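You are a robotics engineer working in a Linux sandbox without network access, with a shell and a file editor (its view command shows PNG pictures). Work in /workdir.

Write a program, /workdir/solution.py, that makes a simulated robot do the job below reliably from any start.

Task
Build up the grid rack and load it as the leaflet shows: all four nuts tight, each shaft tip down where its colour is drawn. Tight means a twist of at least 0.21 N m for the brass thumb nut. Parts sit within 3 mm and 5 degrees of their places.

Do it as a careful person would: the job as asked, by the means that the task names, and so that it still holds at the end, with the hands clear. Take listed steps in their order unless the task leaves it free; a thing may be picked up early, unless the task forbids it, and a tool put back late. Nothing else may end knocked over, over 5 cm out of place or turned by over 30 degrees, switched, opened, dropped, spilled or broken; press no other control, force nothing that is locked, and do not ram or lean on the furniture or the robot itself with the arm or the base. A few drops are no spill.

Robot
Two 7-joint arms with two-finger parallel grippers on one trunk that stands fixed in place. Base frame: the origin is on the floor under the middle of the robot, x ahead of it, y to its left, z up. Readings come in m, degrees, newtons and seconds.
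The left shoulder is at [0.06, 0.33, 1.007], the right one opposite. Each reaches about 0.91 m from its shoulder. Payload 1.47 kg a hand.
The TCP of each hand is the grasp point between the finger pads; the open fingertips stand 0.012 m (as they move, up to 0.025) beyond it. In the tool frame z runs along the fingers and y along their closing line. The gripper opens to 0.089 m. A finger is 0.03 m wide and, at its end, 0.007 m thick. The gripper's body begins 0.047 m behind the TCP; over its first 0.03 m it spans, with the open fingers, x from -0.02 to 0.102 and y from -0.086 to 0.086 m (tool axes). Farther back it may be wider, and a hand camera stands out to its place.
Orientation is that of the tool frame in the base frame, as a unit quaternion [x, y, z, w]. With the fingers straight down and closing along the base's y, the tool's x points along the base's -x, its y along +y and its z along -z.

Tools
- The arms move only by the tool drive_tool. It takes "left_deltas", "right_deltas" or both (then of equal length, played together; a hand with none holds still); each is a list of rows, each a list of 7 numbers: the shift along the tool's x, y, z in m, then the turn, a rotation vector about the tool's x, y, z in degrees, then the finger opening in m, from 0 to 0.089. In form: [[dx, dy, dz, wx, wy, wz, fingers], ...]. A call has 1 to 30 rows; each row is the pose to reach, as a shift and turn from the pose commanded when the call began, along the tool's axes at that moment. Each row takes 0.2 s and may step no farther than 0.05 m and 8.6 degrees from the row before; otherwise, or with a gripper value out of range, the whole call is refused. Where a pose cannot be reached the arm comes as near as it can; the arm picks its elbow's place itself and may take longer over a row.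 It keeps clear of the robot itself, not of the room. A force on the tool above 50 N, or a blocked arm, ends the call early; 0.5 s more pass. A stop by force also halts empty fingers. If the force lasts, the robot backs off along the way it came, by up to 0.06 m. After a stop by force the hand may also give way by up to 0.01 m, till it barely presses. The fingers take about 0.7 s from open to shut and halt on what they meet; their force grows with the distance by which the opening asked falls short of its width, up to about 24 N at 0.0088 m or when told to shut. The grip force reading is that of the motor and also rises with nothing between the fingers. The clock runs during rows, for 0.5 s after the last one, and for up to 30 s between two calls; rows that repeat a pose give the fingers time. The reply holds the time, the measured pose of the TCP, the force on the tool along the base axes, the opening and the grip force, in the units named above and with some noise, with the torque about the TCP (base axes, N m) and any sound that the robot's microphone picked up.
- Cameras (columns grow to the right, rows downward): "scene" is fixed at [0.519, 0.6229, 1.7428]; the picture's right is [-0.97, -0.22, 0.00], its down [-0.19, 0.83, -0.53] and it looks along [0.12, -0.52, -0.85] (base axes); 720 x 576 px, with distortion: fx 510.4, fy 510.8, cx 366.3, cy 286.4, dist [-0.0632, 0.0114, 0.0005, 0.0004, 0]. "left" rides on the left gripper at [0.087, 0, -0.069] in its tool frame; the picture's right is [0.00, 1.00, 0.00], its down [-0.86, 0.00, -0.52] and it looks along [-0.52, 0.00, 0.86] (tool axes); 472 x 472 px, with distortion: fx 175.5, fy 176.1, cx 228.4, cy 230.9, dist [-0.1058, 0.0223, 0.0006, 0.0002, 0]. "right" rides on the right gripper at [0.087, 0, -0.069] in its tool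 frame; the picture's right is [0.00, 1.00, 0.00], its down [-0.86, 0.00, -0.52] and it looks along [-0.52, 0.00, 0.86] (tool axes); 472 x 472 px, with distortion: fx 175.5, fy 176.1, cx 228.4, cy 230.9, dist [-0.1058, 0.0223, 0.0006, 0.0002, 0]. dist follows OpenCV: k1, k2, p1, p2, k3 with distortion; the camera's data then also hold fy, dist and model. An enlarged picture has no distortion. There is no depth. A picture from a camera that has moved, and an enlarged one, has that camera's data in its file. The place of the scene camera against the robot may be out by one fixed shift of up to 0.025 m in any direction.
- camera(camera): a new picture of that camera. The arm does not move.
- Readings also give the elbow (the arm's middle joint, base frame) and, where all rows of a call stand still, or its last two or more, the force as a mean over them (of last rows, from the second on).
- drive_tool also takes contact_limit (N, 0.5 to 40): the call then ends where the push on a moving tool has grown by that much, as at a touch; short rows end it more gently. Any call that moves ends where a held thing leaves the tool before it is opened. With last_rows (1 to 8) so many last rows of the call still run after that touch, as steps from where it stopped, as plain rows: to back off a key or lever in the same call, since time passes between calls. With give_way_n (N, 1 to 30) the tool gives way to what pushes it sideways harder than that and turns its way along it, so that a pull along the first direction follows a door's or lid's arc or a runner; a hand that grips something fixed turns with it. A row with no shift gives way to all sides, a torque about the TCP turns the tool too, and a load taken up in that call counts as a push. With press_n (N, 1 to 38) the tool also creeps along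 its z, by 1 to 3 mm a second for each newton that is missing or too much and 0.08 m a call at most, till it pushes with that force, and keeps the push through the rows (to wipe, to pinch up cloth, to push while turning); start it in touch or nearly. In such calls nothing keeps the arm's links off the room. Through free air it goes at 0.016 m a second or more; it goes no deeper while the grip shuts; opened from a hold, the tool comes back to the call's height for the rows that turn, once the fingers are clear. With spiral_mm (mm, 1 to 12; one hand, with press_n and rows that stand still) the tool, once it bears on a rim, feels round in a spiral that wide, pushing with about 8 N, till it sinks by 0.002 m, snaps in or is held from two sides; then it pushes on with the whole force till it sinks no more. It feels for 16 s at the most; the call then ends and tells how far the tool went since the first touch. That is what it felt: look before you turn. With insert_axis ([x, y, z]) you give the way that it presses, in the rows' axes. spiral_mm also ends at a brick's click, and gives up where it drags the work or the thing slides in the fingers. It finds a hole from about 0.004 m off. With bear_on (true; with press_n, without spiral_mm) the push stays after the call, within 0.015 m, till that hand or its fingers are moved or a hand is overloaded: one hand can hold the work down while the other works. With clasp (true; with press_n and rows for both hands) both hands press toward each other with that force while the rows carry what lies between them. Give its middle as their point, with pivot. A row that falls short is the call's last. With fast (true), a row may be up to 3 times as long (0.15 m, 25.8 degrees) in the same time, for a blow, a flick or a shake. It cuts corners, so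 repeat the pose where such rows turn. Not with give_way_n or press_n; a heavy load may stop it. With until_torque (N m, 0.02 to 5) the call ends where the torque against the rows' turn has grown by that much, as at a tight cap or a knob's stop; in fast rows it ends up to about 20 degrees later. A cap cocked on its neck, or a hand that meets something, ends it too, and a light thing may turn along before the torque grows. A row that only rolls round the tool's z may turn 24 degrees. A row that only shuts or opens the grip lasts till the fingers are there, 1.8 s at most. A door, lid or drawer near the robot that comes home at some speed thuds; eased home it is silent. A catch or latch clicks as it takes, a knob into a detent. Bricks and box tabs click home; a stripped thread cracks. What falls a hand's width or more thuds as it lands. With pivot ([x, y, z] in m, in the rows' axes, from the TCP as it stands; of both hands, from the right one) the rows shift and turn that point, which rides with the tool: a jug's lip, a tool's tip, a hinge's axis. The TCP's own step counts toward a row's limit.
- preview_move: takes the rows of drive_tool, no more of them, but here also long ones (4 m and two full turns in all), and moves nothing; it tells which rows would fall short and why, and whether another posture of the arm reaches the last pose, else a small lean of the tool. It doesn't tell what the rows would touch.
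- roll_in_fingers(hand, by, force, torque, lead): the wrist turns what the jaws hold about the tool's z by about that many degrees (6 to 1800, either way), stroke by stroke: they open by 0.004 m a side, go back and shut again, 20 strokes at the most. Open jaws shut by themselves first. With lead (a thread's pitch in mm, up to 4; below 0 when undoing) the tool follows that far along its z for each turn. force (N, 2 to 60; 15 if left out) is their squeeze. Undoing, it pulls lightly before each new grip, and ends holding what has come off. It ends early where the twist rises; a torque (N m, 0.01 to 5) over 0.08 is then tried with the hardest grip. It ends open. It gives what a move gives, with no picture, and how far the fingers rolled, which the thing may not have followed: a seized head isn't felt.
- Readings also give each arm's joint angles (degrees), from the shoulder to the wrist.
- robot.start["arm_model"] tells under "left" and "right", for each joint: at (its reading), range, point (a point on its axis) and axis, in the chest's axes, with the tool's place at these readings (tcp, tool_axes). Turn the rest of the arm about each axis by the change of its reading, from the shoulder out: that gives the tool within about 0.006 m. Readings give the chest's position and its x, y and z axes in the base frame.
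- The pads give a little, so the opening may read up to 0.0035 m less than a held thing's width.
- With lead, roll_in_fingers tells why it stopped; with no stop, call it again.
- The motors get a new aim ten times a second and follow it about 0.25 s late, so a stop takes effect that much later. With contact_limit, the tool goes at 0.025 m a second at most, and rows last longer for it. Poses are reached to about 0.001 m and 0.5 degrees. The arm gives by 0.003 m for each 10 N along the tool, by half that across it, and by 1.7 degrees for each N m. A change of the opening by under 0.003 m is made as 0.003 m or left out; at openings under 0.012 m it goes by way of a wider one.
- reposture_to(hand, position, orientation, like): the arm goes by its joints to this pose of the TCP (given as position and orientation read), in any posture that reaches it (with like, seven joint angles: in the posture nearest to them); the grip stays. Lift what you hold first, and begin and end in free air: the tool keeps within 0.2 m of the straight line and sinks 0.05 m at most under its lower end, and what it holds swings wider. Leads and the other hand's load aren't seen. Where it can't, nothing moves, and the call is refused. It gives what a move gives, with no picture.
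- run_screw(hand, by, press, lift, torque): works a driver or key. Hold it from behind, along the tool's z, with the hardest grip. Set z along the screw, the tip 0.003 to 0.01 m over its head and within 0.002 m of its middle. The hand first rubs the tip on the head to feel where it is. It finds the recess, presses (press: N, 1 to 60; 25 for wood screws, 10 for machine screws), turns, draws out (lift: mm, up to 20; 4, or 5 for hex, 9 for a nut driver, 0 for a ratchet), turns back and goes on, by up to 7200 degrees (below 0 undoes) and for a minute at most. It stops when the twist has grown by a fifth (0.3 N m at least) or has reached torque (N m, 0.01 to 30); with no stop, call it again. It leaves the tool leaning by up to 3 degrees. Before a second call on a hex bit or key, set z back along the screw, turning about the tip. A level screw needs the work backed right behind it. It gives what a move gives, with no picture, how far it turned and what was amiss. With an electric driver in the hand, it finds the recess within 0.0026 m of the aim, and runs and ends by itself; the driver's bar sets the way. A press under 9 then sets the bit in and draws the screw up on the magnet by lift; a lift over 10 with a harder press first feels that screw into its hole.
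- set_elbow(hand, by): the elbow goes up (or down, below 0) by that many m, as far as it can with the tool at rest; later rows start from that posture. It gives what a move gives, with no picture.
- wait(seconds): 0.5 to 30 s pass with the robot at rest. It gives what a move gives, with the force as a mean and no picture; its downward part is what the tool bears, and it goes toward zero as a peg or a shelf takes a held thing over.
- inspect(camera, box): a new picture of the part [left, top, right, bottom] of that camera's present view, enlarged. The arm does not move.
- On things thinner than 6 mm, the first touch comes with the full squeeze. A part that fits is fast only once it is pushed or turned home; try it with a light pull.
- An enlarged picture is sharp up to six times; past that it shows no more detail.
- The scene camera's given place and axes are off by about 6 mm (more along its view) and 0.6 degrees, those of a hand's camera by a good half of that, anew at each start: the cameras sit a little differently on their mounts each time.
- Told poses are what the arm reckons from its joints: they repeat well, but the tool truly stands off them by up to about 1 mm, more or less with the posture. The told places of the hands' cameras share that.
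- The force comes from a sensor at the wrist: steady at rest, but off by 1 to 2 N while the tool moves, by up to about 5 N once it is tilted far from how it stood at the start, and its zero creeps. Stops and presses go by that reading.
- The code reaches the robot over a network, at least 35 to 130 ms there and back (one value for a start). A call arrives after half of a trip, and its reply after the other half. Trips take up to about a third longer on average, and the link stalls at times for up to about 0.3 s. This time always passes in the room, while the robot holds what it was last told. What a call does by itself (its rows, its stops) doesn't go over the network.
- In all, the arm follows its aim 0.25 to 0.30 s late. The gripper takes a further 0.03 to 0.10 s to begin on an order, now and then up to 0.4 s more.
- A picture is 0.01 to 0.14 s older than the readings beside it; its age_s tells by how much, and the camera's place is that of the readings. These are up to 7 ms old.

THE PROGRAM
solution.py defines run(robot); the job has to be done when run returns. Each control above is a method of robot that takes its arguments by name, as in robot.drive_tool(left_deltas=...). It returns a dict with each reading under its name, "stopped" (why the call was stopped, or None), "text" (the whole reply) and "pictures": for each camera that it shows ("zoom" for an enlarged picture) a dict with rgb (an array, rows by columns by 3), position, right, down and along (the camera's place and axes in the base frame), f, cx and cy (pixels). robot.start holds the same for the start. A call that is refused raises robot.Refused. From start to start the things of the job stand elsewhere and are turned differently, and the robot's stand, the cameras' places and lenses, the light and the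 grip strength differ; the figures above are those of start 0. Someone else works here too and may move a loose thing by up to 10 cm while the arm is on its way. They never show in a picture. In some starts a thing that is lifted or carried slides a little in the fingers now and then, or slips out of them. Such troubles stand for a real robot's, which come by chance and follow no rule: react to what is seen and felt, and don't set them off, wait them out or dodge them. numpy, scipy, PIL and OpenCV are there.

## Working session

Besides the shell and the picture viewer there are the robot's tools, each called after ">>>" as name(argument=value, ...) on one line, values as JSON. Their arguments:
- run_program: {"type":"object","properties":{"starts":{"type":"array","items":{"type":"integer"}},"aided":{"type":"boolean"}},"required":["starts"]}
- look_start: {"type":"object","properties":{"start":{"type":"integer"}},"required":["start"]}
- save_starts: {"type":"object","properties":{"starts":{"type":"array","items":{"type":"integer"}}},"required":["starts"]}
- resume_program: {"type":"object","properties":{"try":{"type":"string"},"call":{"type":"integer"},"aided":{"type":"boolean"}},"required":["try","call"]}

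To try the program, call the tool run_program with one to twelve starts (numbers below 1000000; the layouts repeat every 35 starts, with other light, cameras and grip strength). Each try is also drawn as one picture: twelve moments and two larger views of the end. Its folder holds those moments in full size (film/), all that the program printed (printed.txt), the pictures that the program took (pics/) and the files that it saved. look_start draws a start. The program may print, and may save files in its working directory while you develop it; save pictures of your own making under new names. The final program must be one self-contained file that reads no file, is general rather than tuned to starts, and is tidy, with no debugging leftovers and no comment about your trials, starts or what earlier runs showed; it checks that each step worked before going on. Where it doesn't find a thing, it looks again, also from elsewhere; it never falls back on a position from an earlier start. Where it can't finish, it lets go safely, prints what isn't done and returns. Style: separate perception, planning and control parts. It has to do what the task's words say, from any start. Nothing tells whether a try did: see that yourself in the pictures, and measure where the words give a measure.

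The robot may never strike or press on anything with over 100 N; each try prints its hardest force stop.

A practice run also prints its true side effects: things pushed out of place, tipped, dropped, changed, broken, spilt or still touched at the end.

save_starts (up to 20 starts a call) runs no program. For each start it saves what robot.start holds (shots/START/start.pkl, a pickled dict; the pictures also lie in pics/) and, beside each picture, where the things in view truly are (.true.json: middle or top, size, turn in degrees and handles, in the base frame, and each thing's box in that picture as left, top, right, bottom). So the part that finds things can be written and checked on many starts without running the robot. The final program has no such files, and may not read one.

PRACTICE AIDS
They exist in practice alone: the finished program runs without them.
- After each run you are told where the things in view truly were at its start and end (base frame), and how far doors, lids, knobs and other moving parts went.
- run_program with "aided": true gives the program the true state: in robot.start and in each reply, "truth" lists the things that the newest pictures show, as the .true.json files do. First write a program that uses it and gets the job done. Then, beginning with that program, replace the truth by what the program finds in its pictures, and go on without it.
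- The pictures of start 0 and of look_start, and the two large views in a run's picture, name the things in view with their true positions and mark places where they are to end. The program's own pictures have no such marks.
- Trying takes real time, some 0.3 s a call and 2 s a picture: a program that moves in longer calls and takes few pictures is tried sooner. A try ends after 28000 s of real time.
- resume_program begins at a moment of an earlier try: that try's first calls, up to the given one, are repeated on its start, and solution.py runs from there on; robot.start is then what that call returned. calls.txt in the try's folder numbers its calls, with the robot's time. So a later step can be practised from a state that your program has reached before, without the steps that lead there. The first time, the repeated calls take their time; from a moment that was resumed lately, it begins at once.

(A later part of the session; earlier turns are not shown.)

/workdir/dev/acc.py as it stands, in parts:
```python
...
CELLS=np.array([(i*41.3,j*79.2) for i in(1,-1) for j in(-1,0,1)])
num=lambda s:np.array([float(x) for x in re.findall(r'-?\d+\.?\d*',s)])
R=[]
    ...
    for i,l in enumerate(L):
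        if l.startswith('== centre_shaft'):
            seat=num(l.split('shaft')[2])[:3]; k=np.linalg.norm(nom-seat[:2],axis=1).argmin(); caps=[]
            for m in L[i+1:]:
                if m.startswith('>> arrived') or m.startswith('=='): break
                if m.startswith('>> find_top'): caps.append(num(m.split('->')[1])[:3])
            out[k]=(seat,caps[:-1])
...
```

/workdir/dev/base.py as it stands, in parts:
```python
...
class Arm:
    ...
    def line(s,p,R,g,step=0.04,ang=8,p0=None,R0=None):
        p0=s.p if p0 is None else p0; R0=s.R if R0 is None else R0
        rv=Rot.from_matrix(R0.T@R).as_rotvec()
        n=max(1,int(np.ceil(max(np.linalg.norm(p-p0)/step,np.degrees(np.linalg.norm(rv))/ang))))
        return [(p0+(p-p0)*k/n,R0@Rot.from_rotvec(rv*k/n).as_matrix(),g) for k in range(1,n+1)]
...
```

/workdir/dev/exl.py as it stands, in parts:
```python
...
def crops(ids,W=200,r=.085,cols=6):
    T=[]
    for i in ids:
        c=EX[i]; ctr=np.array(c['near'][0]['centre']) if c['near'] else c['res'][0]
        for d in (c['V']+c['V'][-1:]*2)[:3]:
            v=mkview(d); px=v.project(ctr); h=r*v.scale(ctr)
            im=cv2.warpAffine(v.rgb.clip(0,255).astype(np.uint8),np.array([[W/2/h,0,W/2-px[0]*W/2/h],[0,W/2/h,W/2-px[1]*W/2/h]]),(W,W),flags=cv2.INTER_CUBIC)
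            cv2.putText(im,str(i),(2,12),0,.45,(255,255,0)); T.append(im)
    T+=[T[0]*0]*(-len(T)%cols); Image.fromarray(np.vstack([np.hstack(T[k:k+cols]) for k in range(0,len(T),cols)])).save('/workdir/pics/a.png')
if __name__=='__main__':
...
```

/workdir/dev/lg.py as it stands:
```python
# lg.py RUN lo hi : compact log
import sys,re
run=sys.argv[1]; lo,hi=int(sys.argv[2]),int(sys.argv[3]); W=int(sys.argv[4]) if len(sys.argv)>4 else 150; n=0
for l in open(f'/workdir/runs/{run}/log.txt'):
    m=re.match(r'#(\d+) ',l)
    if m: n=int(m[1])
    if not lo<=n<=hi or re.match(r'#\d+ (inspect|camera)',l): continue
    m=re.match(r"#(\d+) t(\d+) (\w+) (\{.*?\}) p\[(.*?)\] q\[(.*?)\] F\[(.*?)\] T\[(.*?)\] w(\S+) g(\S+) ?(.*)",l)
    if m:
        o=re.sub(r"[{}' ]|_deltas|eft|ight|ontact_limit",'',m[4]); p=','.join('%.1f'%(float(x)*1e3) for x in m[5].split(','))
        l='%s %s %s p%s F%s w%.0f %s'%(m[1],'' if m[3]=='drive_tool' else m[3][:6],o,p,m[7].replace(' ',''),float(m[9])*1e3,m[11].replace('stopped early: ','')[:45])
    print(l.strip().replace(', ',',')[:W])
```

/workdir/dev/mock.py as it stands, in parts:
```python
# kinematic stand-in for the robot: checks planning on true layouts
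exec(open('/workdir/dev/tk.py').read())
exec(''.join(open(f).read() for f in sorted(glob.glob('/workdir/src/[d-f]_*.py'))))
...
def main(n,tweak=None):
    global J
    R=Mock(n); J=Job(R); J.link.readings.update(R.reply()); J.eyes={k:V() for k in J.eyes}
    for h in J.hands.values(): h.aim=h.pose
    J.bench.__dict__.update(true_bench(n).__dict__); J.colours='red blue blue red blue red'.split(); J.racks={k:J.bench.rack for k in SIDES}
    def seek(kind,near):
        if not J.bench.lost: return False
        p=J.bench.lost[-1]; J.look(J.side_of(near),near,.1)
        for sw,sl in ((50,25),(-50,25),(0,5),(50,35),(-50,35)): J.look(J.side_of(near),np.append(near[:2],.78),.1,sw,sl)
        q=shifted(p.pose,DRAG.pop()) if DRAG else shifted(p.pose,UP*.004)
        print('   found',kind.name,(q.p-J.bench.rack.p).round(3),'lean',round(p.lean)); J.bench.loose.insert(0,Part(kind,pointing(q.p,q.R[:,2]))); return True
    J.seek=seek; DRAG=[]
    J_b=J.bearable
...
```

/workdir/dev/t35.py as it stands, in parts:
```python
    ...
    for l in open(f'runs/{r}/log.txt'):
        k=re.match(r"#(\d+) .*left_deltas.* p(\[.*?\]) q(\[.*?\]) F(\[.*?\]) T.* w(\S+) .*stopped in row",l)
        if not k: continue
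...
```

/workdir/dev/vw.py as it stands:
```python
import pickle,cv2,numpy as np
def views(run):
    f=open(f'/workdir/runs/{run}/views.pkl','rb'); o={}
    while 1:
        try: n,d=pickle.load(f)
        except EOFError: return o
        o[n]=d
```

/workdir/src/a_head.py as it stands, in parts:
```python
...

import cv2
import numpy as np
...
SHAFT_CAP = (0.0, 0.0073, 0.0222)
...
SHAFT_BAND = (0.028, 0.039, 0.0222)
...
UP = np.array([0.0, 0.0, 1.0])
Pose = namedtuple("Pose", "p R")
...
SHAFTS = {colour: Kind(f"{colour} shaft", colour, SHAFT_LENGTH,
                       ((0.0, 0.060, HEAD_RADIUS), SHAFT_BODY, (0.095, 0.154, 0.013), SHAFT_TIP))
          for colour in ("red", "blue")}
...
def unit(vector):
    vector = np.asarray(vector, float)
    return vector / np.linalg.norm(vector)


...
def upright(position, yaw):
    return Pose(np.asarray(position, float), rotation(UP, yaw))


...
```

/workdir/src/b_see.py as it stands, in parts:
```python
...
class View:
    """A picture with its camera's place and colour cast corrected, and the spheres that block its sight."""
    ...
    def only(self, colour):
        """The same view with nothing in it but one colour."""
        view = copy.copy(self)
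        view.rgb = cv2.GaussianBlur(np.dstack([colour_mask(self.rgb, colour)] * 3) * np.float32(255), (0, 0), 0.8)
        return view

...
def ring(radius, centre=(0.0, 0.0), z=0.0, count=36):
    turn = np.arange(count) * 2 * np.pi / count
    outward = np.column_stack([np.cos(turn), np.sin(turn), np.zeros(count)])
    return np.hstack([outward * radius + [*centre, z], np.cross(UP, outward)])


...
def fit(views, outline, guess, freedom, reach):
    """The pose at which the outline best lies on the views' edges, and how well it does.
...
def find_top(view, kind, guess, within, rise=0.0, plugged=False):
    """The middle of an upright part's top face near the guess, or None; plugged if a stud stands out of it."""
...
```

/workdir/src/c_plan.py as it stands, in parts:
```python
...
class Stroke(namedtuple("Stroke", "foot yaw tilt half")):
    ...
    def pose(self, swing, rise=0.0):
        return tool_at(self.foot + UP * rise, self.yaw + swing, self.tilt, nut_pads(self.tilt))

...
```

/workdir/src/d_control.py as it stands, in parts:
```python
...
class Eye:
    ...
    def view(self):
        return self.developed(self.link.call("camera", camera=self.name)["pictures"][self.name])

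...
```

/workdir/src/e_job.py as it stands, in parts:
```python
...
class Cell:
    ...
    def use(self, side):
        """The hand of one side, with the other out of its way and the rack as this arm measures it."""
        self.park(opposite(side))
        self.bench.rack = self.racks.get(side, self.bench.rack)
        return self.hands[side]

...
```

```bash
cd /workdir; cat > dev/acc2.py <<'EOF'
import re,glob,numpy as np
import matplotlib; matplotlib.use('Agg'); import matplotlib.pyplot as plt
CELLS=np.array([(i*41.3,j*79.2) for i in(1,-1) for j in(-1,0,1)])
NOM=np.array([np.array([x,y])+c for x in(720,770) for y in(-20,30,80,130) for c in CELLS])
num=lambda s:np.array([float(x) for x in re.findall(r'-?\d+\.?\d*',s)])
R=[]
for f in sorted(glob.glob('/workdir/runs/0[23]*/log.txt')):
    L=open(f).read().split('\n')
    for i,l in enumerate(L):
        if l.startswith('== centre_shaft'):
            try: seat=num(l.split('shaft')[2])[:3]
            except: continue
            nom=NOM[np.linalg.norm(NOM-seat[:2],axis=1).argmin()]; t=None; seq=[]
            for m in L[i+1:]:
                if m.startswith('>> arrived') or m.startswith('=='): break
                if m.startswith('   T') and 'shaft' in m: t=num(m)
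                if m.startswith('>> find_top') and t is not None and 'None' not in m and np.linalg.norm(num(m.split('->')[0])[:2]-seat[:2])<.01 and abs(t[2]-.848)<.002:
                    seq.append((*(t[:2]*1e3-nom),*(num(m.split('->')[1])[:2]-seat[:2]),t[4],len(seq),np.arctan2(nom[1]-330,nom[0]-60))); t=None
            R+=seq
R=np.array(R); print(len(R))
b=R[:,6]; fw=np.c_[np.cos(b),np.sin(b)]; sd=np.c_[-np.sin(b),np.cos(b)]
e,c=R[:,:2]+np.random.uniform(-.2,.2,(len(R),2)),R[:,2:4]
fig,a=plt.subplots(2,2,figsize=(13,12)); a=a.ravel(); col=np.array(['b','orange','r','k'])[R[:,4].clip(0,3).astype(int)]
for k,d in enumerate((fw,sd)): a[k].scatter((c*d).sum(1),(e*d).sum(1),c=col,s=12); a[k].set_xlabel('cap'); a[k].set_ylabel('middle'); a[k].grid(); a[k].axis([-5,5,-5,5])
r=e-c; a[2].scatter((r*fw).sum(1),(r*sd).sum(1),c=col,s=12); a[2].grid(); a[2].axis('equal')
fl=c+r*49/90; a[3].scatter((fl*fw).sum(1),(fl*sd).sum(1),c=col,s=12); a[3].grid(); a[3].axis('equal')
plt.tight_layout(); plt.savefig('/workdir/pics/a.png',dpi=70)
for k in range(4): m=R[:,5]==k; print(k,m.sum(),np.bincount(R[m,4].astype(int)))
EOF
python dev/acc2.py
```

```text
Traceback (most recent call last):
  File "/workdir/dev/acc2.py", line 2, in <module>
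    import matplotlib; matplotlib.use('Agg'); import matplotlib.pyplot as plt
    ^^^^^^^^^^^^^^^^^
ModuleNotFoundError: No module named 'matplotlib'
```

View /workdir/pics/a.png

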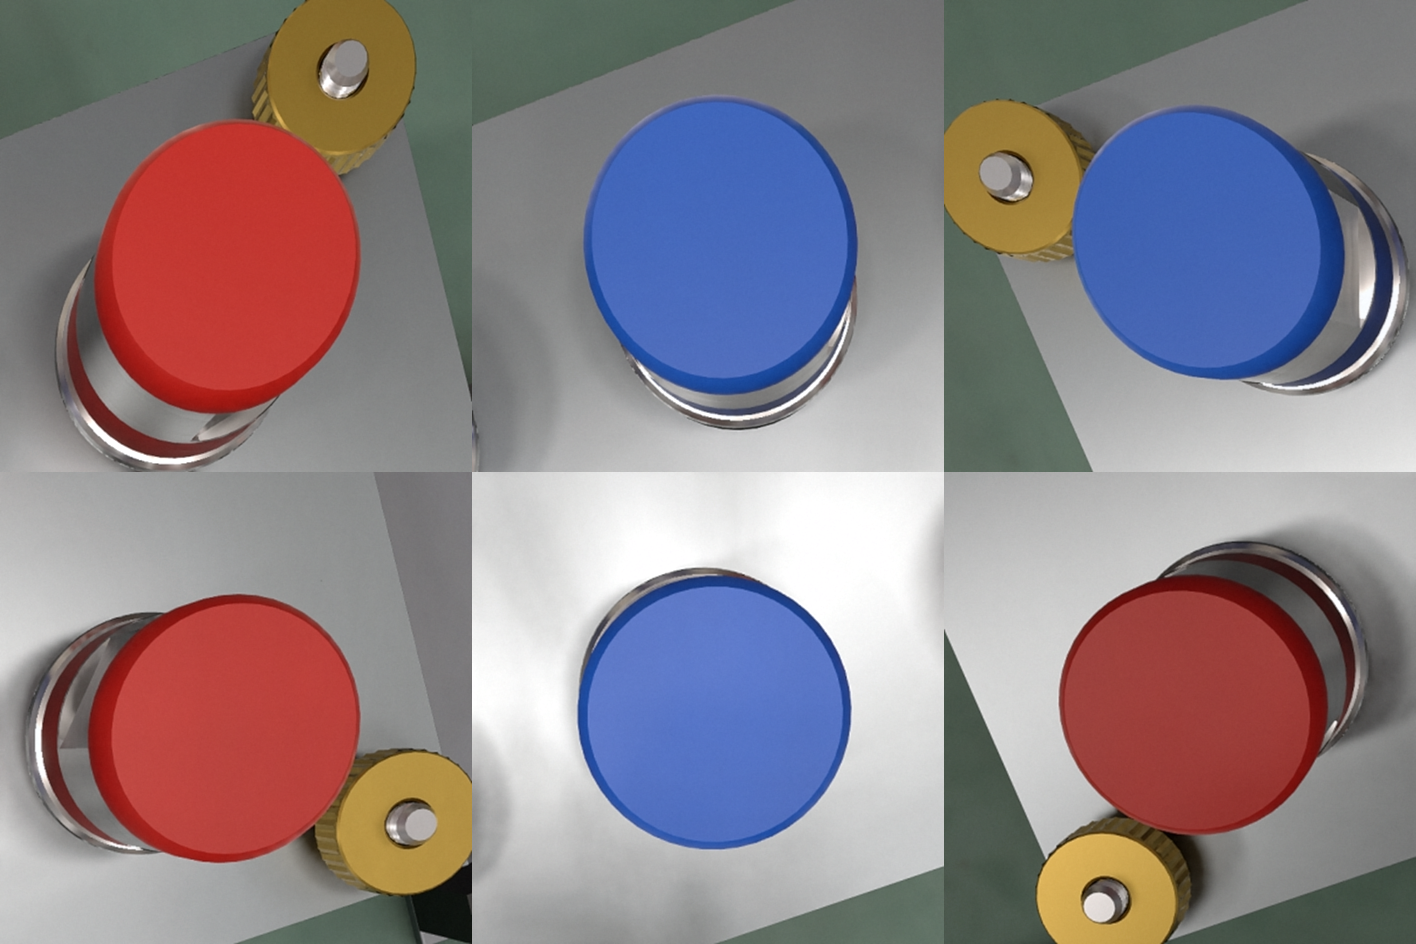

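```bash
cd /workdir; python - <<'EOF'
s=open('dev/acc2.py').read()
s=s.replace("import matplotlib; matplotlib.use('Agg'); import matplotlib.pyplot as plt","import cv2")
s=s[:s.index('fig,a=')]+'''
def plot(x,y,t):
    im=np.full((500,500,3),255,np.uint8)
    for g in range(-5,6): cv2.line(im,(250+50*g,0),(250+50*g,500),(90,)*3 if g==0 else (215,)*3); cv2.line(im,(0,250+50*g),(500,250+50*g),(90,)*3 if g==0 else (215,)*3)
    for a,b,k in zip(x,y,R[:,4].clip(0,3).astype(int)): cv2.circle(im,(int(250+50*a),int(250-50*b)),3,[(255,0,0),(0,160,255),(0,0,255),(0,0,0)][k],-1)
    cv2.putText(im,t,(5,18),0,.55,(0,0,0)); return im
r=e-c; fl=c+r*49/90; D=lambda v,d:(v*d).sum(1)
cv2.imwrite('/workdir/pics/a.png',np.vstack([np.hstack([plot(D(c,fw),D(e,fw),'fwd: cap vs middle'),plot(D(c,sd),D(e,sd),'side: cap vs middle')]),np.hstack([plot(D(r,fw),D(r,sd),'residual fwd/side'),plot(D(fl,fw),D(fl,sd),'flange fwd/side')])]))
for k in range(4): m=R[:,5]==k; print(k,m.sum(),np.bincount(R[m,4].astype(int)))
'''
open('dev/acc2.py','w').write(s)
EOF
python dev/acc2.py
```

```text
338
0 147 [98 44  5]
1 121 [106  13   2]
2 46 [42  4]
3 19 [13  5  0  1]
```

View /workdir/pics/a.png

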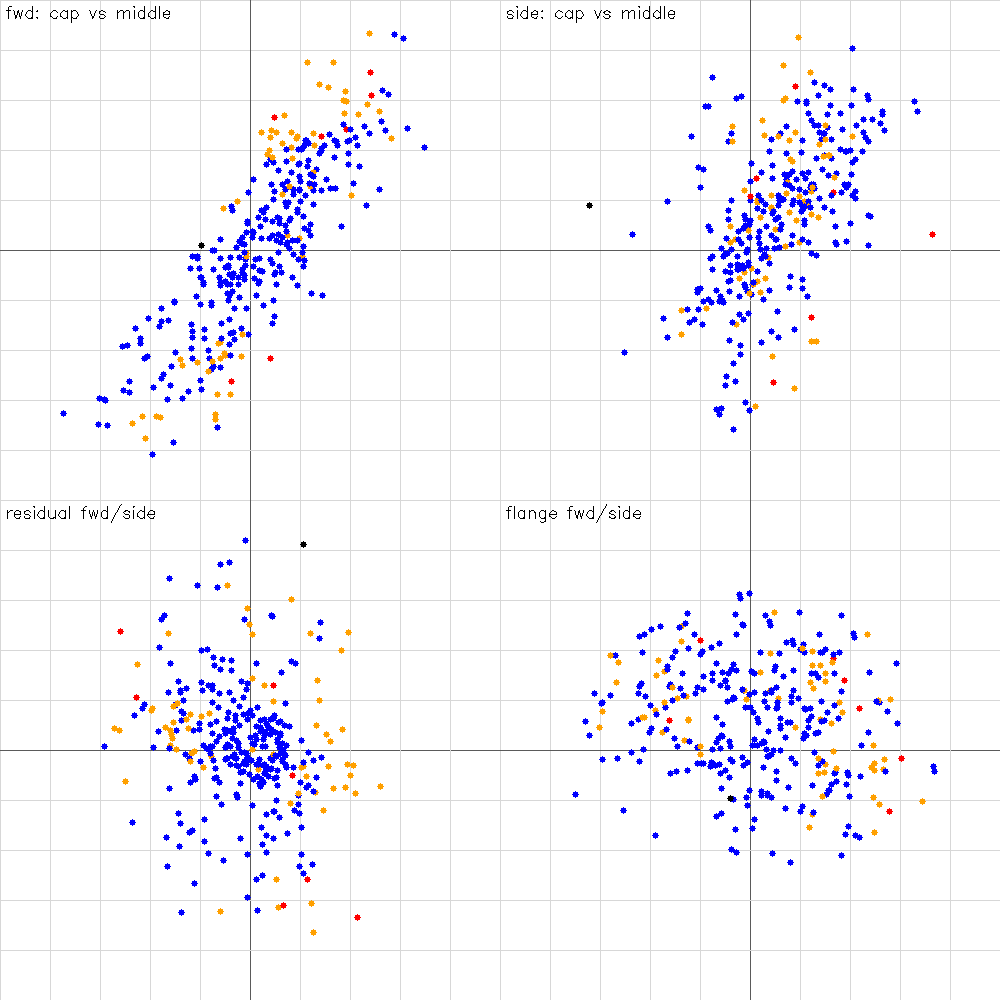

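```bash
cd /workdir; sed -n 15,89p src/b_see.py; sed -n 120,245p src/b_see.py; cat dev/tk.py | head -30
```

```text
class View:
    """A picture with its camera's place and colour cast corrected, and the spheres that block its sight."""

    def __init__(self, picture, mount=np.zeros(6), cast=1.0, blockers=None):
        self.rgb = (picture["rgb"] / cast).astype(np.float32)
        axes = np.array([picture["right"], picture["down"], picture["along"]], float).T
        self.told = Pose(np.array(picture["position"], float), Rotation.from_matrix(axes).as_matrix())
        self.focal = np.array([picture["f"], picture.get("fy", picture["f"])], float)
        self.centre = np.array([picture["cx"], picture["cy"]], float) - 0.5
        self.lens = np.array(picture.get("dist", np.zeros(5)), float)
        self.size = np.array(self.rgb.shape[1::-1])
        self.blockers = blockers
        self.pose = nudged(self.told, mount)

    def project(self, points):
        local = (points - self.pose.p) @ self.pose.R
        depth = np.maximum(local[..., 2], 1e-3)
        x, y = local[..., 0] / depth, local[..., 1] / depth
        k1, k2, p1, p2, k3 = self.lens
        r2 = np.minimum(x * x + y * y, 6.0)
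        radial = 1 + r2 * (k1 + r2 * (k2 + r2 * k3))
        return np.stack([x * radial + 2 * p1 * x * y + p2 * (r2 + 2 * x * x),
                         y * radial + 2 * p2 * x * y + p1 * (r2 + 2 * y * y)], -1) * self.focal + self.centre

    def rays(self, pixels):
        flat = cv2.undistortPoints(((pixels - self.centre) / self.focal)[:, None], np.eye(3), self.lens)[:, 0]
        return np.column_stack([flat, np.ones(len(flat))]) @ self.pose.R.T

    def at_height(self, pixels, height):
        """Where the pixels' lines of sight meet level planes."""
        rays = self.rays(pixels)
        return self.pose.p + rays * ((height - self.pose.p[2]) / np.minimum(rays[:, 2], -1e-3))[:, None]

    def scale(self, points):
        """Pixels to the metre at these points."""
        return self.focal[0] / np.maximum((points - self.pose.p) @ self.pose.R[:, 2], 1e-3)

    def shows(self, points):
        pixels = self.project(points)
        inside = ((pixels > 2) & (pixels < self.size - 3)).all(-1)
        sight, centres = points - self.pose.p, self.blockers[:, :3] - self.pose.p
        share = np.clip(sight @ centres.T / (sight ** 2).sum(1, keepdims=True), 0, 1)
        miss = np.linalg.norm(share[:, :, None] * sight[:, None] - centres, axis=2)
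        return inside & (miss > self.blockers[:, 3]).all(1)

    def sample(self, pixels):
        pixels = pixels.astype(np.float32)
        return cv2.remap(self.rgb, pixels[..., 0], pixels[..., 1], cv2.INTER_LINEAR, borderValue=(np.nan,) * 3)

    def only(self, colour):
        """The same view with nothing in it but one colour."""
        view = copy.copy(self)
        view.rgb = cv2.GaussianBlur(np.dstack([colour_mask(self.rgb, colour)] * 3) * np.float32(255), (0, 0), 0.8)
        return view

    def within(self, frame):
        """The same view in the coordinates of another frame."""
        view = copy.copy(self)
        view.pose = compose(inverse(frame), self.pose)
        return view

    def colours(self, points):
        return self.sample(self.project(points)[None])

    def share_of(self, colour, points):
        """Which part of the points that the view shows has this colour."""
        shown = self.shows(points)
        return colour_mask(self.colours(points), colour)[0][shown].sum() / max(1, shown.sum())

    def from_above(self, centre, half, step):
        """The level plane round centre, redrawn with x down the rows, and each cell's point."""
        x, y = (np.arange(-round(h / step), round(h / step) + 1) * step for h in half)
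        points = centre + np.stack(np.meshgrid(x, y, [0.0], indexing="ij"), -1)[:, :, 0]
        return self.sample(self.project(points)), points

NEST_POINTS = rectangle(np.array(NEST_HALF) - 0.004, counts=(12, 12))[:, :3] - UP * NEST_DEPTH


def placed(pose, points):
    return pose.p + points[:, :3] @ pose.R.T


def edge_field(image):
    """Each cell's edge direction with its angle doubled; strong edges have length one."""
    dx, dy = (np.nan_to_num(cv2.Sobel(image, cv2.CV_32F, *order)) / 8 for order in ((0, 1), (1, 0)))
    xx, yy, xy = (cv2.GaussianBlur(part.sum(2), (0, 0), 0.7) for part in (dx * dx, dy * dy, dx * dy))
    return np.dstack([xx - yy, 2 * xy]) / (xx + yy + 40)[..., None]


def matches(view, outline, centre, half, step, rises=(0.0,), yaws=(0.0,), least=0.3):
    """Upright poses near centre at which the view shows the outline, as (score, pose), best first."""
    reach = int(np.linalg.norm(outline[:, :2], axis=1).max() / step) + 2
    templates = []
    for yaw in yaws:
        cells = np.round(placed(upright([0, 0, 0], yaw), outline)[:, :2] / step).astype(int) + reach
        doubled = 2 * (np.arctan2(outline[:, 4], outline[:, 3]) + np.radians(yaw + 90))
        template = np.zeros((2 * reach + 1, 2 * reach + 1, 2), np.float32)
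        np.add.at(template, tuple(cells.T), np.column_stack([np.cos(doubled), np.sin(doubled)]) / len(outline))
        templates.append(template)
    found = []
    for rise in rises:
        image, points = view.from_above(centre + UP * rise, np.array(half) + reach * step, step)
        field = edge_field(image)
        scores = np.array([cv2.matchTemplate(field, template, cv2.TM_CCORR) for template in templates])
        best = scores.max(0)
        peaks = (best > least) & (best == cv2.dilate(best, np.ones((reach, reach), np.uint8)))
        found += [(best[i, j], upright(points[i + reach, j + reach], yaws[scores[:, i, j].argmax()]))
                  for i, j in zip(*np.nonzero(peaks))]
    return sorted(found, key=lambda match: -match[0])


Edges = namedtuple("Edges", "view points pixels normals sought")


def find_edges(view, outline, pose, reach):
    """The strongest edge within reach across each point of the outline that the view shows."""
    outline = outline[view.shows(placed(pose, outline))]
    if not len(outline):
        return Edges(view, outline[:, :3], np.zeros((0, 2)), np.zeros((0, 2)), 0)
    points = placed(pose, outline)
    pixels = view.project(points)
    tangents = view.project(points + outline[:, 3:] @ pose.R.T * 1e-4) - pixels
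    normals = tangents[:, ::-1] * [1, -1] / (np.linalg.norm(tangents, axis=1, keepdims=True) + 1e-9)
    span = max(3.0, reach * np.median(view.scale(points)))
    offsets = np.linspace(-span, span, 2 * int(span * 1.5) + 1)
    profiles = view.sample(pixels[:, None] + normals[:, None] * offsets[:, None])
    slopes = cv2.GaussianBlur(profiles[:, 2:] - profiles[:, :-2], (7, 1), 1.2) / (offsets[2] - offsets[0])
    strength = np.nan_to_num(np.linalg.norm(slopes, axis=2))
    peak = (np.sqrt(strength) * (1 - 0.4 * (offsets[1:-1] / span) ** 2)).argmax(1)
    top = strength[np.arange(len(peak)), peak]
    weight = np.maximum(0, strength - 0.6 * top[:, None]) * (np.abs(np.arange(len(offsets) - 2) - peak[:, None]) < 5)
    shift = weight @ offsets[1:-1] / (weight.sum(1) + 1e-9)
    good = (top > 3.0) & (peak > 0) & (peak < len(offsets) - 3)
    return Edges(view, outline[good, :3], (pixels + normals * shift[:, None])[good], normals[good], len(outline))


def edge_misses(edges, pose):
    """How far, in metres, the outline at this pose lies from the edges."""
    points = placed(pose, edges.points)
    return ((edges.view.project(points) - edges.pixels) * edges.normals).sum(1) / edges.view.scale(points)


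def agreement(found, pose):
    """Which part of the points sought lies on an edge."""
    hits = sum((np.abs(edge_misses(edges, pose)) < 0.0003 + 0.7 / edges.view.scale(pose.p)).sum() for edges in found)
    return hits / max(20, sum(edges.sought for edges in found))


def fit(views, outline, guess, freedom, reach):
    """The pose at which the outline best lies on the views' edges, and how well it does.

    freedom holds how far each of the six coordinates may be off the guess (metres and
    degrees in the thing's own axes). The outline may be a function of view and pose."""
    freedom = np.array([*freedom[:3], *np.radians(freedom[3:])])
    free = np.eye(6)[freedom > 0] * freedom
    change = np.zeros(len(free))
    for span in np.geomspace(reach, 0.0008, 5):
        pose = nudged(guess, change @ free)
        found = [find_edges(view, outline(view, pose) if callable(outline) else outline, pose, span) for view in views]

        def misses(trial):
            moved = nudged(guess, trial @ free)
            return np.concatenate([edge_misses(edges, moved) * 4 / span for edges in found] + [0.3 * trial])

        change = least_squares(misses, change, bounds=(-1, 1), loss="cauchy", xtol=1e-4, ftol=1e-4).x
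    pose = nudged(guess, change @ free)
    return pose, agreement(found, pose)


def find_rack(view, centre, half, rise, yaws):
    """The rack's frame: the plate with square holes that has the orange base round it."""
    for _, pose in matches(view, RACK_OUTLINE, centre, half, 0.003, np.arange(-rise, rise + 0.001, 0.02), yaws)[:12]:
        if view.share_of("orange", placed(pose, NEST_POINTS)) > 0.2:
            pose, quality = fit([view], RACK_OUTLINE, pose, (0.02, 0.02, 0.04, 0, 0, 5), 0.006)
            if quality > 0.5:
                return pose
    return None


def calibrate(views, rack):
    """One camera's mounting error and the rack's frame from views all round the rack."""
    change = np.zeros(10)
    spread = np.array([0.004] * 3 + [0.008] * 3 + [0.05] * 3 + [0.1])

    def apply(trial):
        for view in views:
            view.pose = nudged(view.told, trial[:6] * spread[:6])
        return nudged(rack, np.insert(trial[6:] * spread[6:], 3, [0, 0]))

    for span in (0.012, 0.008, 0.005, 0.003, 0.002, 0.0015):
        pose = apply(change)
        found = [find_edges(view, RACK_OUTLINE, pose, span) for view in views]

        def misses(trial):
            moved = apply(trial)
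            return np.concatenate([edge_misses(edges, moved) * 4 / span for edges in found] + [0.5 * trial])

        change = least_squares(misses, change, loss="cauchy", xtol=1e-5, ftol=1e-5).x
    pose = apply(change)
    return change[:6] * spread[:6], pose, agreement(found, pose)

import pickle,time,json,os,glob
from PIL import Image
exec(''.join(open(f).read() for f in sorted(glob.glob('/workdir/src/[a-c]_*.py'))))
np.set_printoptions(precision=4, suppress=True, linewidth=160)
st=pickle.load(open('/workdir/shots/0/start.pkl','rb'))
A={s:ArmModel(st,s) for s in SIDES}
table=[slab(upright([1,0,0.74],0),(2,2),-0.1,0)]
NOB=np.zeros((0,4))
def shot_truth(n):
    seen={}
    for f in glob.glob(f'/workdir/shots/{n}/pics/*true*'):
        T=json.load(open(f)); T=T if isinstance(T,list) else T['things']
        for t in T: seen[(t['name'],tuple(t['centre']))]=t
    return list(seen.values())
def true_rack(n):
    p=[t for t in shot_truth(n%35) if 'plate' in t['name']][0]['centre']; return upright([p[0]-.01,p[1]-.33,.78],0)
def load(f,mount=None):
    d=pickle.load(open(f if f.endswith('pkl') else f+'.pkl','rb')); v=View.__new__(View); v.__dict__.update(d); v.rgb=v.rgb.astype(np.float32); v.told=Pose(*v.told); v.pose=Pose(*v.pose)
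    if mount is not None: v.pose=nudged(v.told,mount)
    return v
S20=[0,1,4,5,8,9,12,15,18,19]
def v20(n,name):
    d=f'/workdir/runs/020_start{n}/'
    def ld(k,m=None):
        v=load(d+k,m); v.centre=v.centre-.5; return v
    side=name.split('_')[0]; f=d+side+'_cal2.pkl'
    if name=='scene': return ld(name)
    if not os.path.exists(f): pickle.dump(calibrate([ld(f'{side}_c{k}') for k in range(6)],true_rack(n))[0],open(f,'wb'))
    return ld(name,pickle.load(open(f,'rb')))
def truth20(n,w): return [t for t in pickle.load(open(f'/workdir/runs/020_start{n}/truth.pkl','rb')) if w in t['name']]
```

```bash
cd /workdir; grep -n "^def locate" -A14 src/b_see.py; grep -n "^def colour_mask" -A12 src/b_see.py; grep -n "^def viewpoint" -A22 src/c_plan.py; grep -n "^HEAD_HOLDS" -B2 -A3 src/c_plan.py; cat > dev/t40.py <<'EOF'
exec(open('/workdir/dev/tk.py').read()); exec(open('/workdir/dev/vw.py').read())
import re
s=open('/workdir/dev/acc.py').read(); exec(s[s.index('T={'):s.index('CELLS=')])
def mk(d):
    v=View.__new__(View); v.__dict__.update(d); v.rgb=cv2.imdecode(d['rgb'],1).astype(np.float32); v.told=Pose(*v.told); v.pose=Pose(*v.pose); return v
def near_rim(view,cap,depth,spread=65):
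    rim=ring(SHAFT_CAP[2],z=-depth,count=120)
    return rim[rim[:,:3]@unit((view.pose.p-cap)*[1,1,0])>SHAFT_CAP[2]*np.cos(np.radians(spread))]
res={}
for l in os.popen('python /workdir/dev/acc.py'):
    m=re.match(r'(\d+) (\d) .* res +(\S+) +(\S+)',l)
    if m: res[int(m[1]),int(m[2])]=np.array([float(m[3]),float(m[4])])
out=[]
for st_ in T:
    V=views(f'038_start{st_}'); ks=sorted(V)[-6:]
    for k,(n,col) in enumerate(zip(ks,'red blue blue red blue red'.split())):
        v=mk(V[n]); seat=V[n]['args'][0]; cap=find_top(v,SHAFTS[col],seat,.008,0.0); o=v.only(col)
        to=v.pose.p-cap; sl=np.degrees(np.arctan2(np.hypot(*to[:2]),to[2])); u=unit(to*[1,1,0])
        if sl<12: continue
        f=[fit([o],near_rim(v,cap,d),upright(cap,0),(.004,.004,0,0,0,0),.002) for d in(SHAFT_CAP[1],SHAFT_BAND[1])]
        d=(f[1][0].p-f[0][0].p)*1e3*90/31.7; r=np.append(res[st_,k],0); w=np.cross(UP,u)
        out.append((st_,k,sl,d@u,d@w,r@u,r@w,f[0][1],f[1][1],(f[0][0].p-cap)@u*1e3))
for o in sorted(out,key=lambda o:o[1]): print('%d %d sl%.0f est %5.1f %5.1f  res %5.1f %5.1f q %.2f %.2f cap %.2f'%o)
EOF
OMP_NUM_THREADS=1 python dev/t40.py
```

```text
314:def locate(view, outline, guess, within, rise=0.0):
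315-    """A level, round face that lies within a distance of the guess, or None; rise is its play in height."""
316-    step = max(np.linalg.norm(outline[:, :2], axis=1).max() / 20, 1 / view.scale(guess))
317-    rises = np.linspace(-rise, rise, 2 * int(rise / 0.004) + 1) if rise > 0.004 else [0.0]
318-    found = matches(view, outline, guess, (within, within), step, rises, least=0.4)
319-    if not found:
320-        return None
321-    return fit([view], outline, found[0][1], (within, within, rise, 0, 0, 0), max(2 * step, 0.001))[0].p
322-
323-
324-def find_top(view, kind, guess, within, rise=0.0, plugged=False):
325-    """The middle of an upright part's top face near the guess, or None; plugged if a stud stands out of it."""
326-    if kind.colour in SHAFTS:
327-        return locate(view.only(kind.colour), CAP_OUTLINE, guess, within, rise)
328-    outline = NUT_OUTLINE if kind == NUT else SPACER_OUTLINE
9:def colour_mask(rgb, name):
10-    hue, spread, least, most, brightness = COLOURS[name]
11-    h, s, v = cv2.split(cv2.cvtColor(np.nan_to_num(rgb).astype(np.float32) / 255, cv2.COLOR_RGB2HSV))
12-    return (np.abs(wrapped(h - hue)) <= spread) & (s >= least) & (s <= most) & (v > brightness)
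13-
14-
15-class View:
16-    """A picture with its camera's place and colour cast corrected, and the spheres that block its sight."""
17-
18-    def __init__(self, picture, mount=np.zeros(6), cast=1.0, blockers=None):
19-        self.rgb = (picture["rgb"] / cast).astype(np.float32)
20-        axes = np.array([picture["right"], picture["down"], picture["along"]], float).T
21-        self.told = Pose(np.array(picture["position"], float), Rotation.from_matrix(axes).as_matrix())
405:def viewpoint(model, target, swing, slant, distance, bench):
406-    """A free tool pose whose camera sees the target from about this far, slanting from straight down."""
407-    yaw = model.bearing(target) + swing
408-    lens = target + rotation(level(yaw - 90), slant) @ UP * distance
409-    for tilt in range(int(15 + slant), 66, 5):
410-        pose = tool_at(lens, yaw, tilt, CAMERA_IN_TOOL)
411-        if model.spare_reach(pose) > 0.03:
412-            break
413-    spheres = np.vstack([finger_spheres(FULL_OPENING), hand_spheres(FULL_OPENING)])
414-    poses = stacked([within_reach(model, shifted(pose, UP * rise)) for rise in np.arange(0, 0.25, 0.03)])
415-    return among(poses, np.minimum(gaps(poses, spheres, bench.solids()), 0.03).argmax())
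416-
417-
418-def clear_route(model, joints, start, goal, spheres, bench):
419-    """The lowest way from start to goal that keeps the arm and its load well clear."""
420-    solids = bench.solids()
421-    ends = stacked([start, goal])
422-    narrow = gaps(ends, spheres, solids) - 0.002
423-    slants = [escape(model, pose, spheres, bench) for pose in (start, goal)]
424-    for height in np.arange(min(ends.p[:, 2]), bench.table + 0.45, 0.03):
425-        up, down = rising(model, start, height, slants[0]), rising(model, goal, height, slants[1])[::-1]
426-        across = stacked(between(up[-1], down[0], 0.01, 3.0))
427-        away = np.linalg.norm(across.p[:, None] - ends.p, axis=2)
576-NUT_HOLDS = holds(NUT, 2 * NUT_RADIUS, NUT_OPENING,
577-                  [(NUT_HEIGHT - NUT_PAD_HEIGHT, tilt, nut_pads(tilt), -abs(tilt - 45) / 12) for tilt in range(10, 66, 5)])
578:HEAD_HOLDS = holds(SHAFTS["red"], 2 * HEAD_RADIUS, HEAD_OPENING, [(0.014, tilt, (0, 0, 0), -tilt / 5) for tilt in (50, 55, 60)])
579-BODY_HOLDS = holds(SHAFTS["red"], 2 * BODY_RADIUS, 0.048,
580-                   [(0.074, tilt, (0, 0, z), (90 - tilt) / 6 - z * 200) for tilt in range(90, 125, 5) for z in (-0.002, 0.006, 0.013)])
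581-ANY_SPACER_HOLDS = holds(SPACER, 2 * SPACER_RADIUS, 0.036,
23 0 sl25 est  -0.4  -0.1  res  -0.1   0.1 q 1.00 0.88 cap -1.69
24 0 sl26 est  -0.3  -0.3  res   0.4   0.3 q 1.00 0.88 cap -1.73
25 0 sl25 est  -0.6  -0.1  res  -0.2  -0.5 q 1.00 0.79 cap -0.16
27 0 sl24 est  -0.5   0.0  res   0.4  -0.1 q 1.00 0.77 cap -1.62
28 0 sl25 est  -0.9  -0.4  res  -0.4  -0.2 q 1.00 0.66 cap -1.69
29 0 sl25 est   0.1  -0.1  res   0.1  -0.9 q 1.00 0.88 cap -1.66
30 0 sl27 est  -1.5   0.0  res  -0.9  -0.4 q 1.00 0.64 cap -1.84
31 0 sl25 est  -0.5   0.1  res   0.4  -0.4 q 1.00 0.84 cap -1.71
32 0 sl25 est  -0.3  -0.3  res  -0.0   0.3 q 1.00 0.77 cap -1.71
33 0 sl25 est  -0.2  -0.1  res   0.2  -0.5 q 1.00 0.95 cap -1.68
34 0 sl24 est  -0.0   0.3  res   0.0  -0.1 q 1.00 0.80 cap -1.60
23 1 sl16 est  -2.0   8.4  res   0.0   0.7 q 1.00 0.09 cap -0.47
24 1 sl15 est  -0.2   9.1  res   0.5   0.6 q 1.00 0.21 cap -0.63
25 1 sl15 est   2.2   0.1  res  -0.4  -0.0 q 1.00 0.00 cap -0.76
27 1 sl14 est   1.9   0.0  res  -0.8  -0.2 q 1.00 0.00 cap -0.66
28 1 sl15 est   1.8   0.1  res  -0.3   0.5 q 1.00 0.00 cap -0.65
29 1 sl14 est  -3.0  -4.5  res  -0.2  -0.1 q 1.00 0.14 cap -0.62
30 1 sl17 est   1.6  -0.0  res  -0.6   0.3 q 1.00 0.00 cap -0.57
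31 1 sl15 est   1.8   0.1  res  -0.7  -0.1 q 1.00 0.00 cap -0.62
32 1 sl15 est  -2.8  -7.0  res  -0.2   0.2 q 1.00 0.19 cap -0.60
33 1 sl15 est   1.8   8.8  res   0.7   0.2 q 1.00 0.18 cap -0.68
34 1 sl15 est   1.2  -0.1  res  -3.0  -0.2 q 1.00 0.00 cap -0.43
23 2 sl24 est  -0.6  -0.4  res  -0.1   0.1 q 1.00 0.75 cap -1.55
24 2 sl23 est  -0.2  -0.0  res   0.6   0.5 q 1.00 0.77 cap 0.24
25 2 sl24 est  -1.0  -0.1  res   0.2  -0.1 q 1.00 0.72 cap -0.02
27 2 sl22 est  -0.7  -0.3  res  -0.1   0.1 q 1.00 0.66 cap -1.41
28 2 sl23 est  -0.4  -0.8  res  -0.1  -0.7 q 1.00 0.70 cap -1.48
29 2 sl22 est  -0.8  -0.5  res  -0.0   0.5 q 1.00 0.77 cap -0.17
30 2 sl24 est  -0.8   0.7  res  -0.6  -0.3 q 1.00 0.63 cap -1.62
31 2 sl23 est  -0.5  -0.4  res   0.2   0.3 q 1.00 0.73 cap 0.00
32 2 sl24 est  -0.7  -0.3  res  -0.1  -0.3 q 1.00 0.67 cap -1.54
33 2 sl23 est  -0.5  -0.7  res  -0.5   0.3 q 1.00 0.73 cap -0.05
34 2 sl23 est  -1.0   0.4  res   0.2   0.3 q 1.00 0.65 cap -1.48
23 3 sl21 est  -0.5  -0.1  res   0.0  -0.1 q 1.00 0.64 cap 0.22
24 3 sl22 est   0.2   0.6  res   0.7   0.9 q 1.00 0.75 cap -1.42
25 3 sl21 est  -0.7   0.4  res  -0.6   1.2 q 1.00 0.70 cap -0.08
27 3 sl22 est  -0.5   0.2  res   0.5  -0.5 q 1.00 0.57 cap 0.20
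28 3 sl22 est  -0.0   1.9  res   0.3   2.1 q 1.00 0.59 cap 0.07
29 3 sl23 est  -0.6   0.3  res   0.7  -0.5 q 1.00 0.67 cap 0.30
30 3 sl22 est  -0.5   0.1  res   0.1   0.3 q 1.00 0.50 cap 0.16
31 3 sl23 est  -0.6  -0.0  res   0.1  -0.2 q 1.00 0.58 cap 0.26
32 3 sl22 est  -0.3  -0.1  res   0.4  -0.2 q 1.00 0.51 cap 0.09
33 3 sl22 est  -0.4   0.4  res  -0.5   0.5 q 1.00 0.80 cap 0.30
34 3 sl21 est   0.3   0.5  res   0.4   0.2 q 1.00 0.70 cap 0.32
23 5 sl20 est  -0.6   0.2  res  -0.3  -0.1 q 1.00 0.74 cap 0.16
24 5 sl19 est  -1.6  -1.2  res   0.6  -0.9 q 1.00 0.36 cap -0.03
25 5 sl20 est  -1.1   0.4  res   0.1   0.2 q 1.00 0.45 cap -0.19
27 5 sl19 est   0.3   1.6  res   1.1   1.3 q 1.00 0.61 cap 0.03
28 5 sl20 est  -0.8   0.2  res  -0.2   0.5 q 1.00 0.57 cap 0.06
29 5 sl20 est  -6.3  -0.9  res  -1.0   0.3 q 1.00 0.51 cap 0.18
30 5 sl19 est  -0.4   1.0  res   0.1   0.9 q 1.00 0.63 cap 0.06
31 5 sl19 est  -0.5   0.2  res   0.7  -0.0 q 1.00 0.70 cap 0.07
32 5 sl20 est  -4.9  -3.7  res  -0.4   0.5 q 1.00 0.49 cap 0.09
33 5 sl19 est  -0.9  -0.1  res   0.4  -0.4 q 1.00 0.61 cap 0.10
34 5 sl19 est   0.8   1.6  res   1.1   1.4 q 1.00 0.84 cap 0.17
```

```bash
cd /workdir; for r in 036_start20 036_start21 038_start{23,24,25,27,28,29,30,31,32,33,34}; do echo $r; python dev/lg.py $r 60 420 110 | awk '/== install \[grid/{f=1} /== install \[(nut|brass)/{f=0} f' | awk '/locate/{g=1} g' | grep -v "plate_pitch\|arrived" | sed 's/stopped in row/S/; s/(left hand): CONTACT//; s/>> //' | head -12 | grep -v "l:1 \|l:8 p" | cut -c1-82 | paste -sd'|' | sed 's/|/\n    /4; s/|/\n    /3'; done
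```

```text
036_start20
locate [[792.8,-138.4,904.4]] -> None 0.0s|locate [[644.8,-137.3,904.4]] -> None 0.0s|fit_plate  -> P([701.3,31.3,935.0] z[-0.002,0.0,1.0]) 0.1s
    fit_plate  -> P([720.8,-18.0,916.7] z[-0.001,0.001,1.0]) 0.1s
    187  l:4 p718.8,-18.1,918.7 F-0.1,0.0,-9.4 w51|188  l:7,c:4.0 p719.4,-18.5,905.7 F-0.1,-0.1,-9.4 w51|189  l:8,c:8.0 p718.7,-18.4,894.3 F-0.9,0.3,-2.1 w51|191  l:7 p709.7,-6.4,944.0 F-0.1,0.0,-0.4 w76|193  l:13 p719.6,-18.9,967.0 F0.0,-0.2,-0.5 w56
036_start21
locate [[796.0,10.1,906.1]] -> None 0.0s|locate [[648.0,8.3,906.1]] -> None 0.0s|fit_plate  -> P([699.9,177.1,937.4] z[-0.002,0.003,1.0]) 0.1s
    fit_plate  -> P([719.7,126.9,917.6] z[-0.001,-0.004,1.0]) 0.1s
    156  l:4 p721.6,130.9,918.1 F0.3,0.5,-9.2 w51|157  l:4 p722.4,131.2,918.0 F0.5,0.5,-9.1 w51|158  l:7,c:4.0 p723.0,130.9,915.9 F0.7,0.5,-8.2 w51 S 5 |159  l:6,c:4.0 p723.4,130.8,915.9 F-0.2,0.3,-7.3 w51 S 3 |160  l:4 p722.9,130.2,917.8 F0.3,0.5,-9.2 w51|161  l:4 p723.3,131.2,918.1 F0.3,0.6,-9.1 w51|162  l:4 p724.0,130.1,918.1 F0.5,0.6,-9.0 w51
038_start23
locate [[794.2,-40.8,908.6]] -> None 0.0s|locate [[646.2,-40.4,908.6]] -> None 0.0s|fit_plate  -> P([699.1,128.0,938.9] z[-0.0,0.003,1.0]) 0.1s
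    fit_plate  -> P([719.4,78.5,920.4] z[-0.004,-0.0,1.0]) 0.1s
    147  l:4 p720.7,81.2,920.0 F-0.5,0.2,-8.7 w52|148  l:4 p719.6,81.1,921.1 F-0.2,0.0,-8.7 w52|149  l:4 p720.1,80.7,920.9 F0.0,0.4,-8.2 w52|150  l:7,c:4.0 p720.2,81.1,907.0 F-0.3,0.3,-8.4 w52|151  l:8,c:8.0 p720.7,81.2,896.6 F-0.4,0.6,-2.1 w52|153  l:7 p719.9,93.2,945.9 F-0.4,0.2,0.6 w75
038_start24
locate [[844.8,-90.2,905.3]] -> None 0.0s|locate [[696.8,-89.9,905.3]] -> None 0.0s|fit_plate  -> P([751.2,79.4,939.8] z[-0.051,0.003,0.999]) 0.1s
    fit_plate  -> P([770.8,29.0,921.9] z[-0.051,0.002,0.999]) 0.1s
    214  l:4 p768.0,31.7,923.6 F-0.3,0.3,-8.7 w50|215  l:11,c:4.0 p768.1,30.7,902.7 F-0.2,0.8,-8.2 w50|216  l:5,c:8.0 p769.1,31.0,896.0 F0.4,0.4,-4.1 w50|218  l:7 p747.4,43.2,941.8 F0.1,0.2,0.3 w76|220  l:14 p770.9,28.1,967.5 F0.3,0.4,0.2 w56
038_start25
locate [[793.1,-39.7,905.9]] -> None 0.0s|locate [[645.1,-40.1,905.9]] -> None 0.0s|fit_plate  -> P([698.7,129.5,936.0] z[-0.002,0.002,1.0]) 0.1s
    fit_plate  -> P([718.1,79.7,918.2] z[0.001,-0.0,1.0]) 0.1s
    144  l:4 p719.9,81.4,917.9 F-0.3,0.0,-9.1 w52|145  l:4 p719.9,82.0,916.8 F-0.4,0.0,-9.2 w52|146  l:4 p719.3,81.6,917.7 F-0.5,-0.3,-9.1 w52|147  l:7,c:4.0 p720.5,82.0,903.9 F0.2,-0.1,-9.1 w52|148  l:8,c:8.0 p720.1,81.4,893.4 F-0.5,-0.4,-2.4 w52|150  l:7 p719.8,93.7,943.0 F-0.3,-0.2,-0.1 w75
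038_start27
locate [[793.4,-38.9,906.2]] -> None 0.0s|locate [[645.4,-39.1,906.2]] -> [644.3,-41.9,906.2] 0.0s|fit_plate  -> P([696.5,130.6,936.0] z[-0.006,-0.0,1.0]) 0.1s
    fit_plate  -> P([717.4,78.6,917.7] z[-0.002,0.003,1.0]) 0.0s
    143  l:4 p719.3,82.5,916.4 F-0.8,0.3,-9.6 w52|144  l:4 p718.5,81.3,917.4 F-0.9,0.3,-9.6 w52|145  l:4 p718.7,81.1,915.9 F-0.6,0.6,-9.8 w52|146  l:7,c:4.0 p719.0,81.7,904.0 F-0.7,0.2,-9.6 w52|147  l:8,c:8.0 p719.5,82.1,893.1 F0.0,0.4,-4.4 w52|149  l:7 p719.7,94.5,943.6 F-0.9,0.6,-0.6 w75
038_start28
locate [[795.2,-139.8,906.0]] -> None 0.0s|locate [[647.2,-140.1,906.0]] -> None 0.0s|fit_plate  -> P([699.6,28.1,934.5] z[0.044,0.047,0.998]) 0.1s
    fit_plate  -> P([721.3,-22.2,917.8] z[-0.002,0.001,1.0]) 0.1s
    160  l:4 p719.8,-19.3,921.1 F-0.3,0.0,-9.1 w50|161  l:7,c:4.0 p719.9,-19.4,909.2 F0.2,-0.1,-9.0 w50 S 7 |162  l:1,c:4.0 p720.0,-19.7,908.2 F-0.8,-0.3,-9.0 w50|163  l:8,c:8.0 p720.2,-19.4,896.3 F-0.7,-0.2,-5.4 w50|165  l:7 p712.4,-12.6,946.6 F-0.1,-0.2,0.2 w76
038_start29
locate [[843.1,-139.5,905.9]] -> [845.9,-141.6,905.9] 0.0s|locate [[695.1,-139.5,905.9]] -> None 0.0s|fit_plate  -> P([748.6,30.7,942.2] z[-0.075,0.001,0.997]) 0.1s
    fit_plate  -> P([769.9,-20.7,923.2] z[-0.068,-0.005,0.998]) 0.1s
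    139  l:4 p767.4,-19.3,928.7 F-0.1,0.0,-9.2 w49|140  l:12,c:4.0 p766.9,-18.8,916.4 F-2.0,0.4,-9.7 w49 S 8 |141  l:6 p768.1,-18.4,929.8 F-0.1,0.0,-9.3 w49|142  l:4 p768.7,-19.8,929.0 F0.0,-0.1,-9.2 w49|143  l:4 p769.1,-18.7,929.1 F-0.4,0.0,-9.0 w49|144  l:4 p769.4,-18.7,928.8 F-0.3,0.0,-9.2 w49|145  l:12,c:4.0 p768.1,-18.9,924.0 F-2.2,0.2,-9.9 w49 S 5 
038_start30
locate [[792.9,-38.4,905.9]] -> None 0.0s|locate [[644.9,-38.4,905.9]] -> None 0.0s|fit_plate  -> P([698.2,131.1,934.8] z[-0.006,-0.005,1.0]) 0.1s
    fit_plate  -> P([717.7,81.3,917.4] z[0.003,0.004,1.0]) 0.1s
    140  l:4 p719.5,81.5,916.3 F-0.4,-0.2,-9.9 w52|141  l:4 p718.7,83.1,915.7 F-0.4,-0.1,-10.0 w52|142  l:4 p718.8,81.9,916.6 F-0.3,0.0,-10.1 w52|143  l:7,c:4.0 p718.5,82.2,903.2 F0.5,-0.7,-9.5 w52|144  l:8,c:8.0 p719.0,82.2,892.9 F-1.0,-3.0,-5.0 w52|146  l:7 p718.4,94.5,942.2 F-0.2,-0.2,-1.0 w76
038_start31
locate [[792.0,-40.0,906.0]] -> None 0.0s|locate [[644.0,-38.5,906.0]] -> None 0.0s|fit_plate  -> P([699.1,130.8,935.5] z[-0.003,-0.003,1.0]) 0.1s
    fit_plate  -> P([718.5,80.3,918.7] z[-0.003,0.003,1.0]) 0.1s
    140  l:4 p718.9,81.6,916.9 F0.8,0.4,-9.2 w52|141  l:4 p717.8,82.2,917.5 F0.8,0.3,-9.0 w52|142  l:7,c:4.0 p718.4,82.0,909.8 F1.2,0.6,-8.7 w51 S 5 |143  l:3,c:4.0 p718.9,82.5,907.3 F1.7,0.3,-9.2 w51 S 3 |144  l:2,c:4.0 p718.9,81.6,906.3 F2.8,-0.4,-9.4 w51 S 2 |145  l:8,c:8.0 p718.8,82.7,899.4 F3.8,0.5,-7.8 w51 S 7 
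038_start32
locate [[795.5,10.2,905.6]] -> None 0.0s|locate [[647.5,9.8,905.6]] -> None 0.0s|fit_plate  -> P([701.4,178.0,936.0] z[-0.006,0.063,0.998]) 0.0s
    fit_plate  -> P([721.4,128.2,917.4] z[0.004,-0.002,1.0]) 0.1s
    153  l:4 p722.1,130.3,918.5 F0.4,-0.2,-9.1 w51|154  l:7,c:4.0 p721.3,130.0,905.2 F-1.2,-0.4,-9.0 w51|155  l:8,c:8.0 p721.4,129.8,894.3 F-2.7,0.7,-5.5 w51|157  l:7 p720.4,139.4,943.9 F0.3,-0.3,-0.3 w76|159  l:15 p721.4,128.7,968.2 F0.5,-0.1,-0.3 w56
038_start33
locate [[843.9,-90.1,905.7]] -> [846.2,-92.0,905.7] 0.0s|locate [[695.9,-90.1,905.7]] -> None 0.0s|fit_plate  -> P([748.2,77.5,939.6] z[-0.054,0.006,0.999]) 0.1s
    fit_plate  -> P([772.0,26.9,922.0] z[-0.051,-0.003,0.999]) 0.1s
    192  l:4 p768.2,29.2,925.9 F-0.2,0.0,-8.8 w51|193  l:4 p768.6,29.1,924.5 F-0.1,-0.1,-8.8 w51|194  l:4 p768.6,29.5,924.1 F-0.1,0.1,-8.8 w51|195  l:11,c:4.0 p768.5,30.3,915.9 F-0.3,1.5,-9.0 w51 S 6 |196  l:5 p767.8,28.9,925.3 F0.0,0.0,-8.9 w51|197  l:4 p770.3,30.4,924.7 F0.0,-0.2,-8.7 w51|198  l:4 p770.1,28.6,924.9 F0.0,-0.1,-8.9 w51
038_start34
locate [[844.3,-39.3,905.7]] -> None 0.0s|locate [[696.3,-38.7,905.7]] -> None 0.0s|fit_plate  -> P([752.1,129.6,937.4] z[-0.014,0.002,1.0]) 0.1s
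    fit_plate  -> P([771.5,80.0,919.6] z[-0.018,-0.004,1.0]) 0.1s
    140  l:4 p768.2,80.3,921.4 F0.3,0.4,-8.4 w51|141  l:4 p768.8,81.2,920.6 F0.3,0.4,-8.5 w51|142  l:4 p768.4,81.5,921.2 F0.5,0.2,-8.7 w51|143  l:8,c:4.0 p768.9,81.1,905.1 F0.2,0.2,-8.0 w51|144  l:7,c:8.0 p768.8,80.6,895.8 F0.8,0.4,-3.3 w51|146  l:7 p755.9,91.2,945.4 F0.3,0.3,0.5 w75
```

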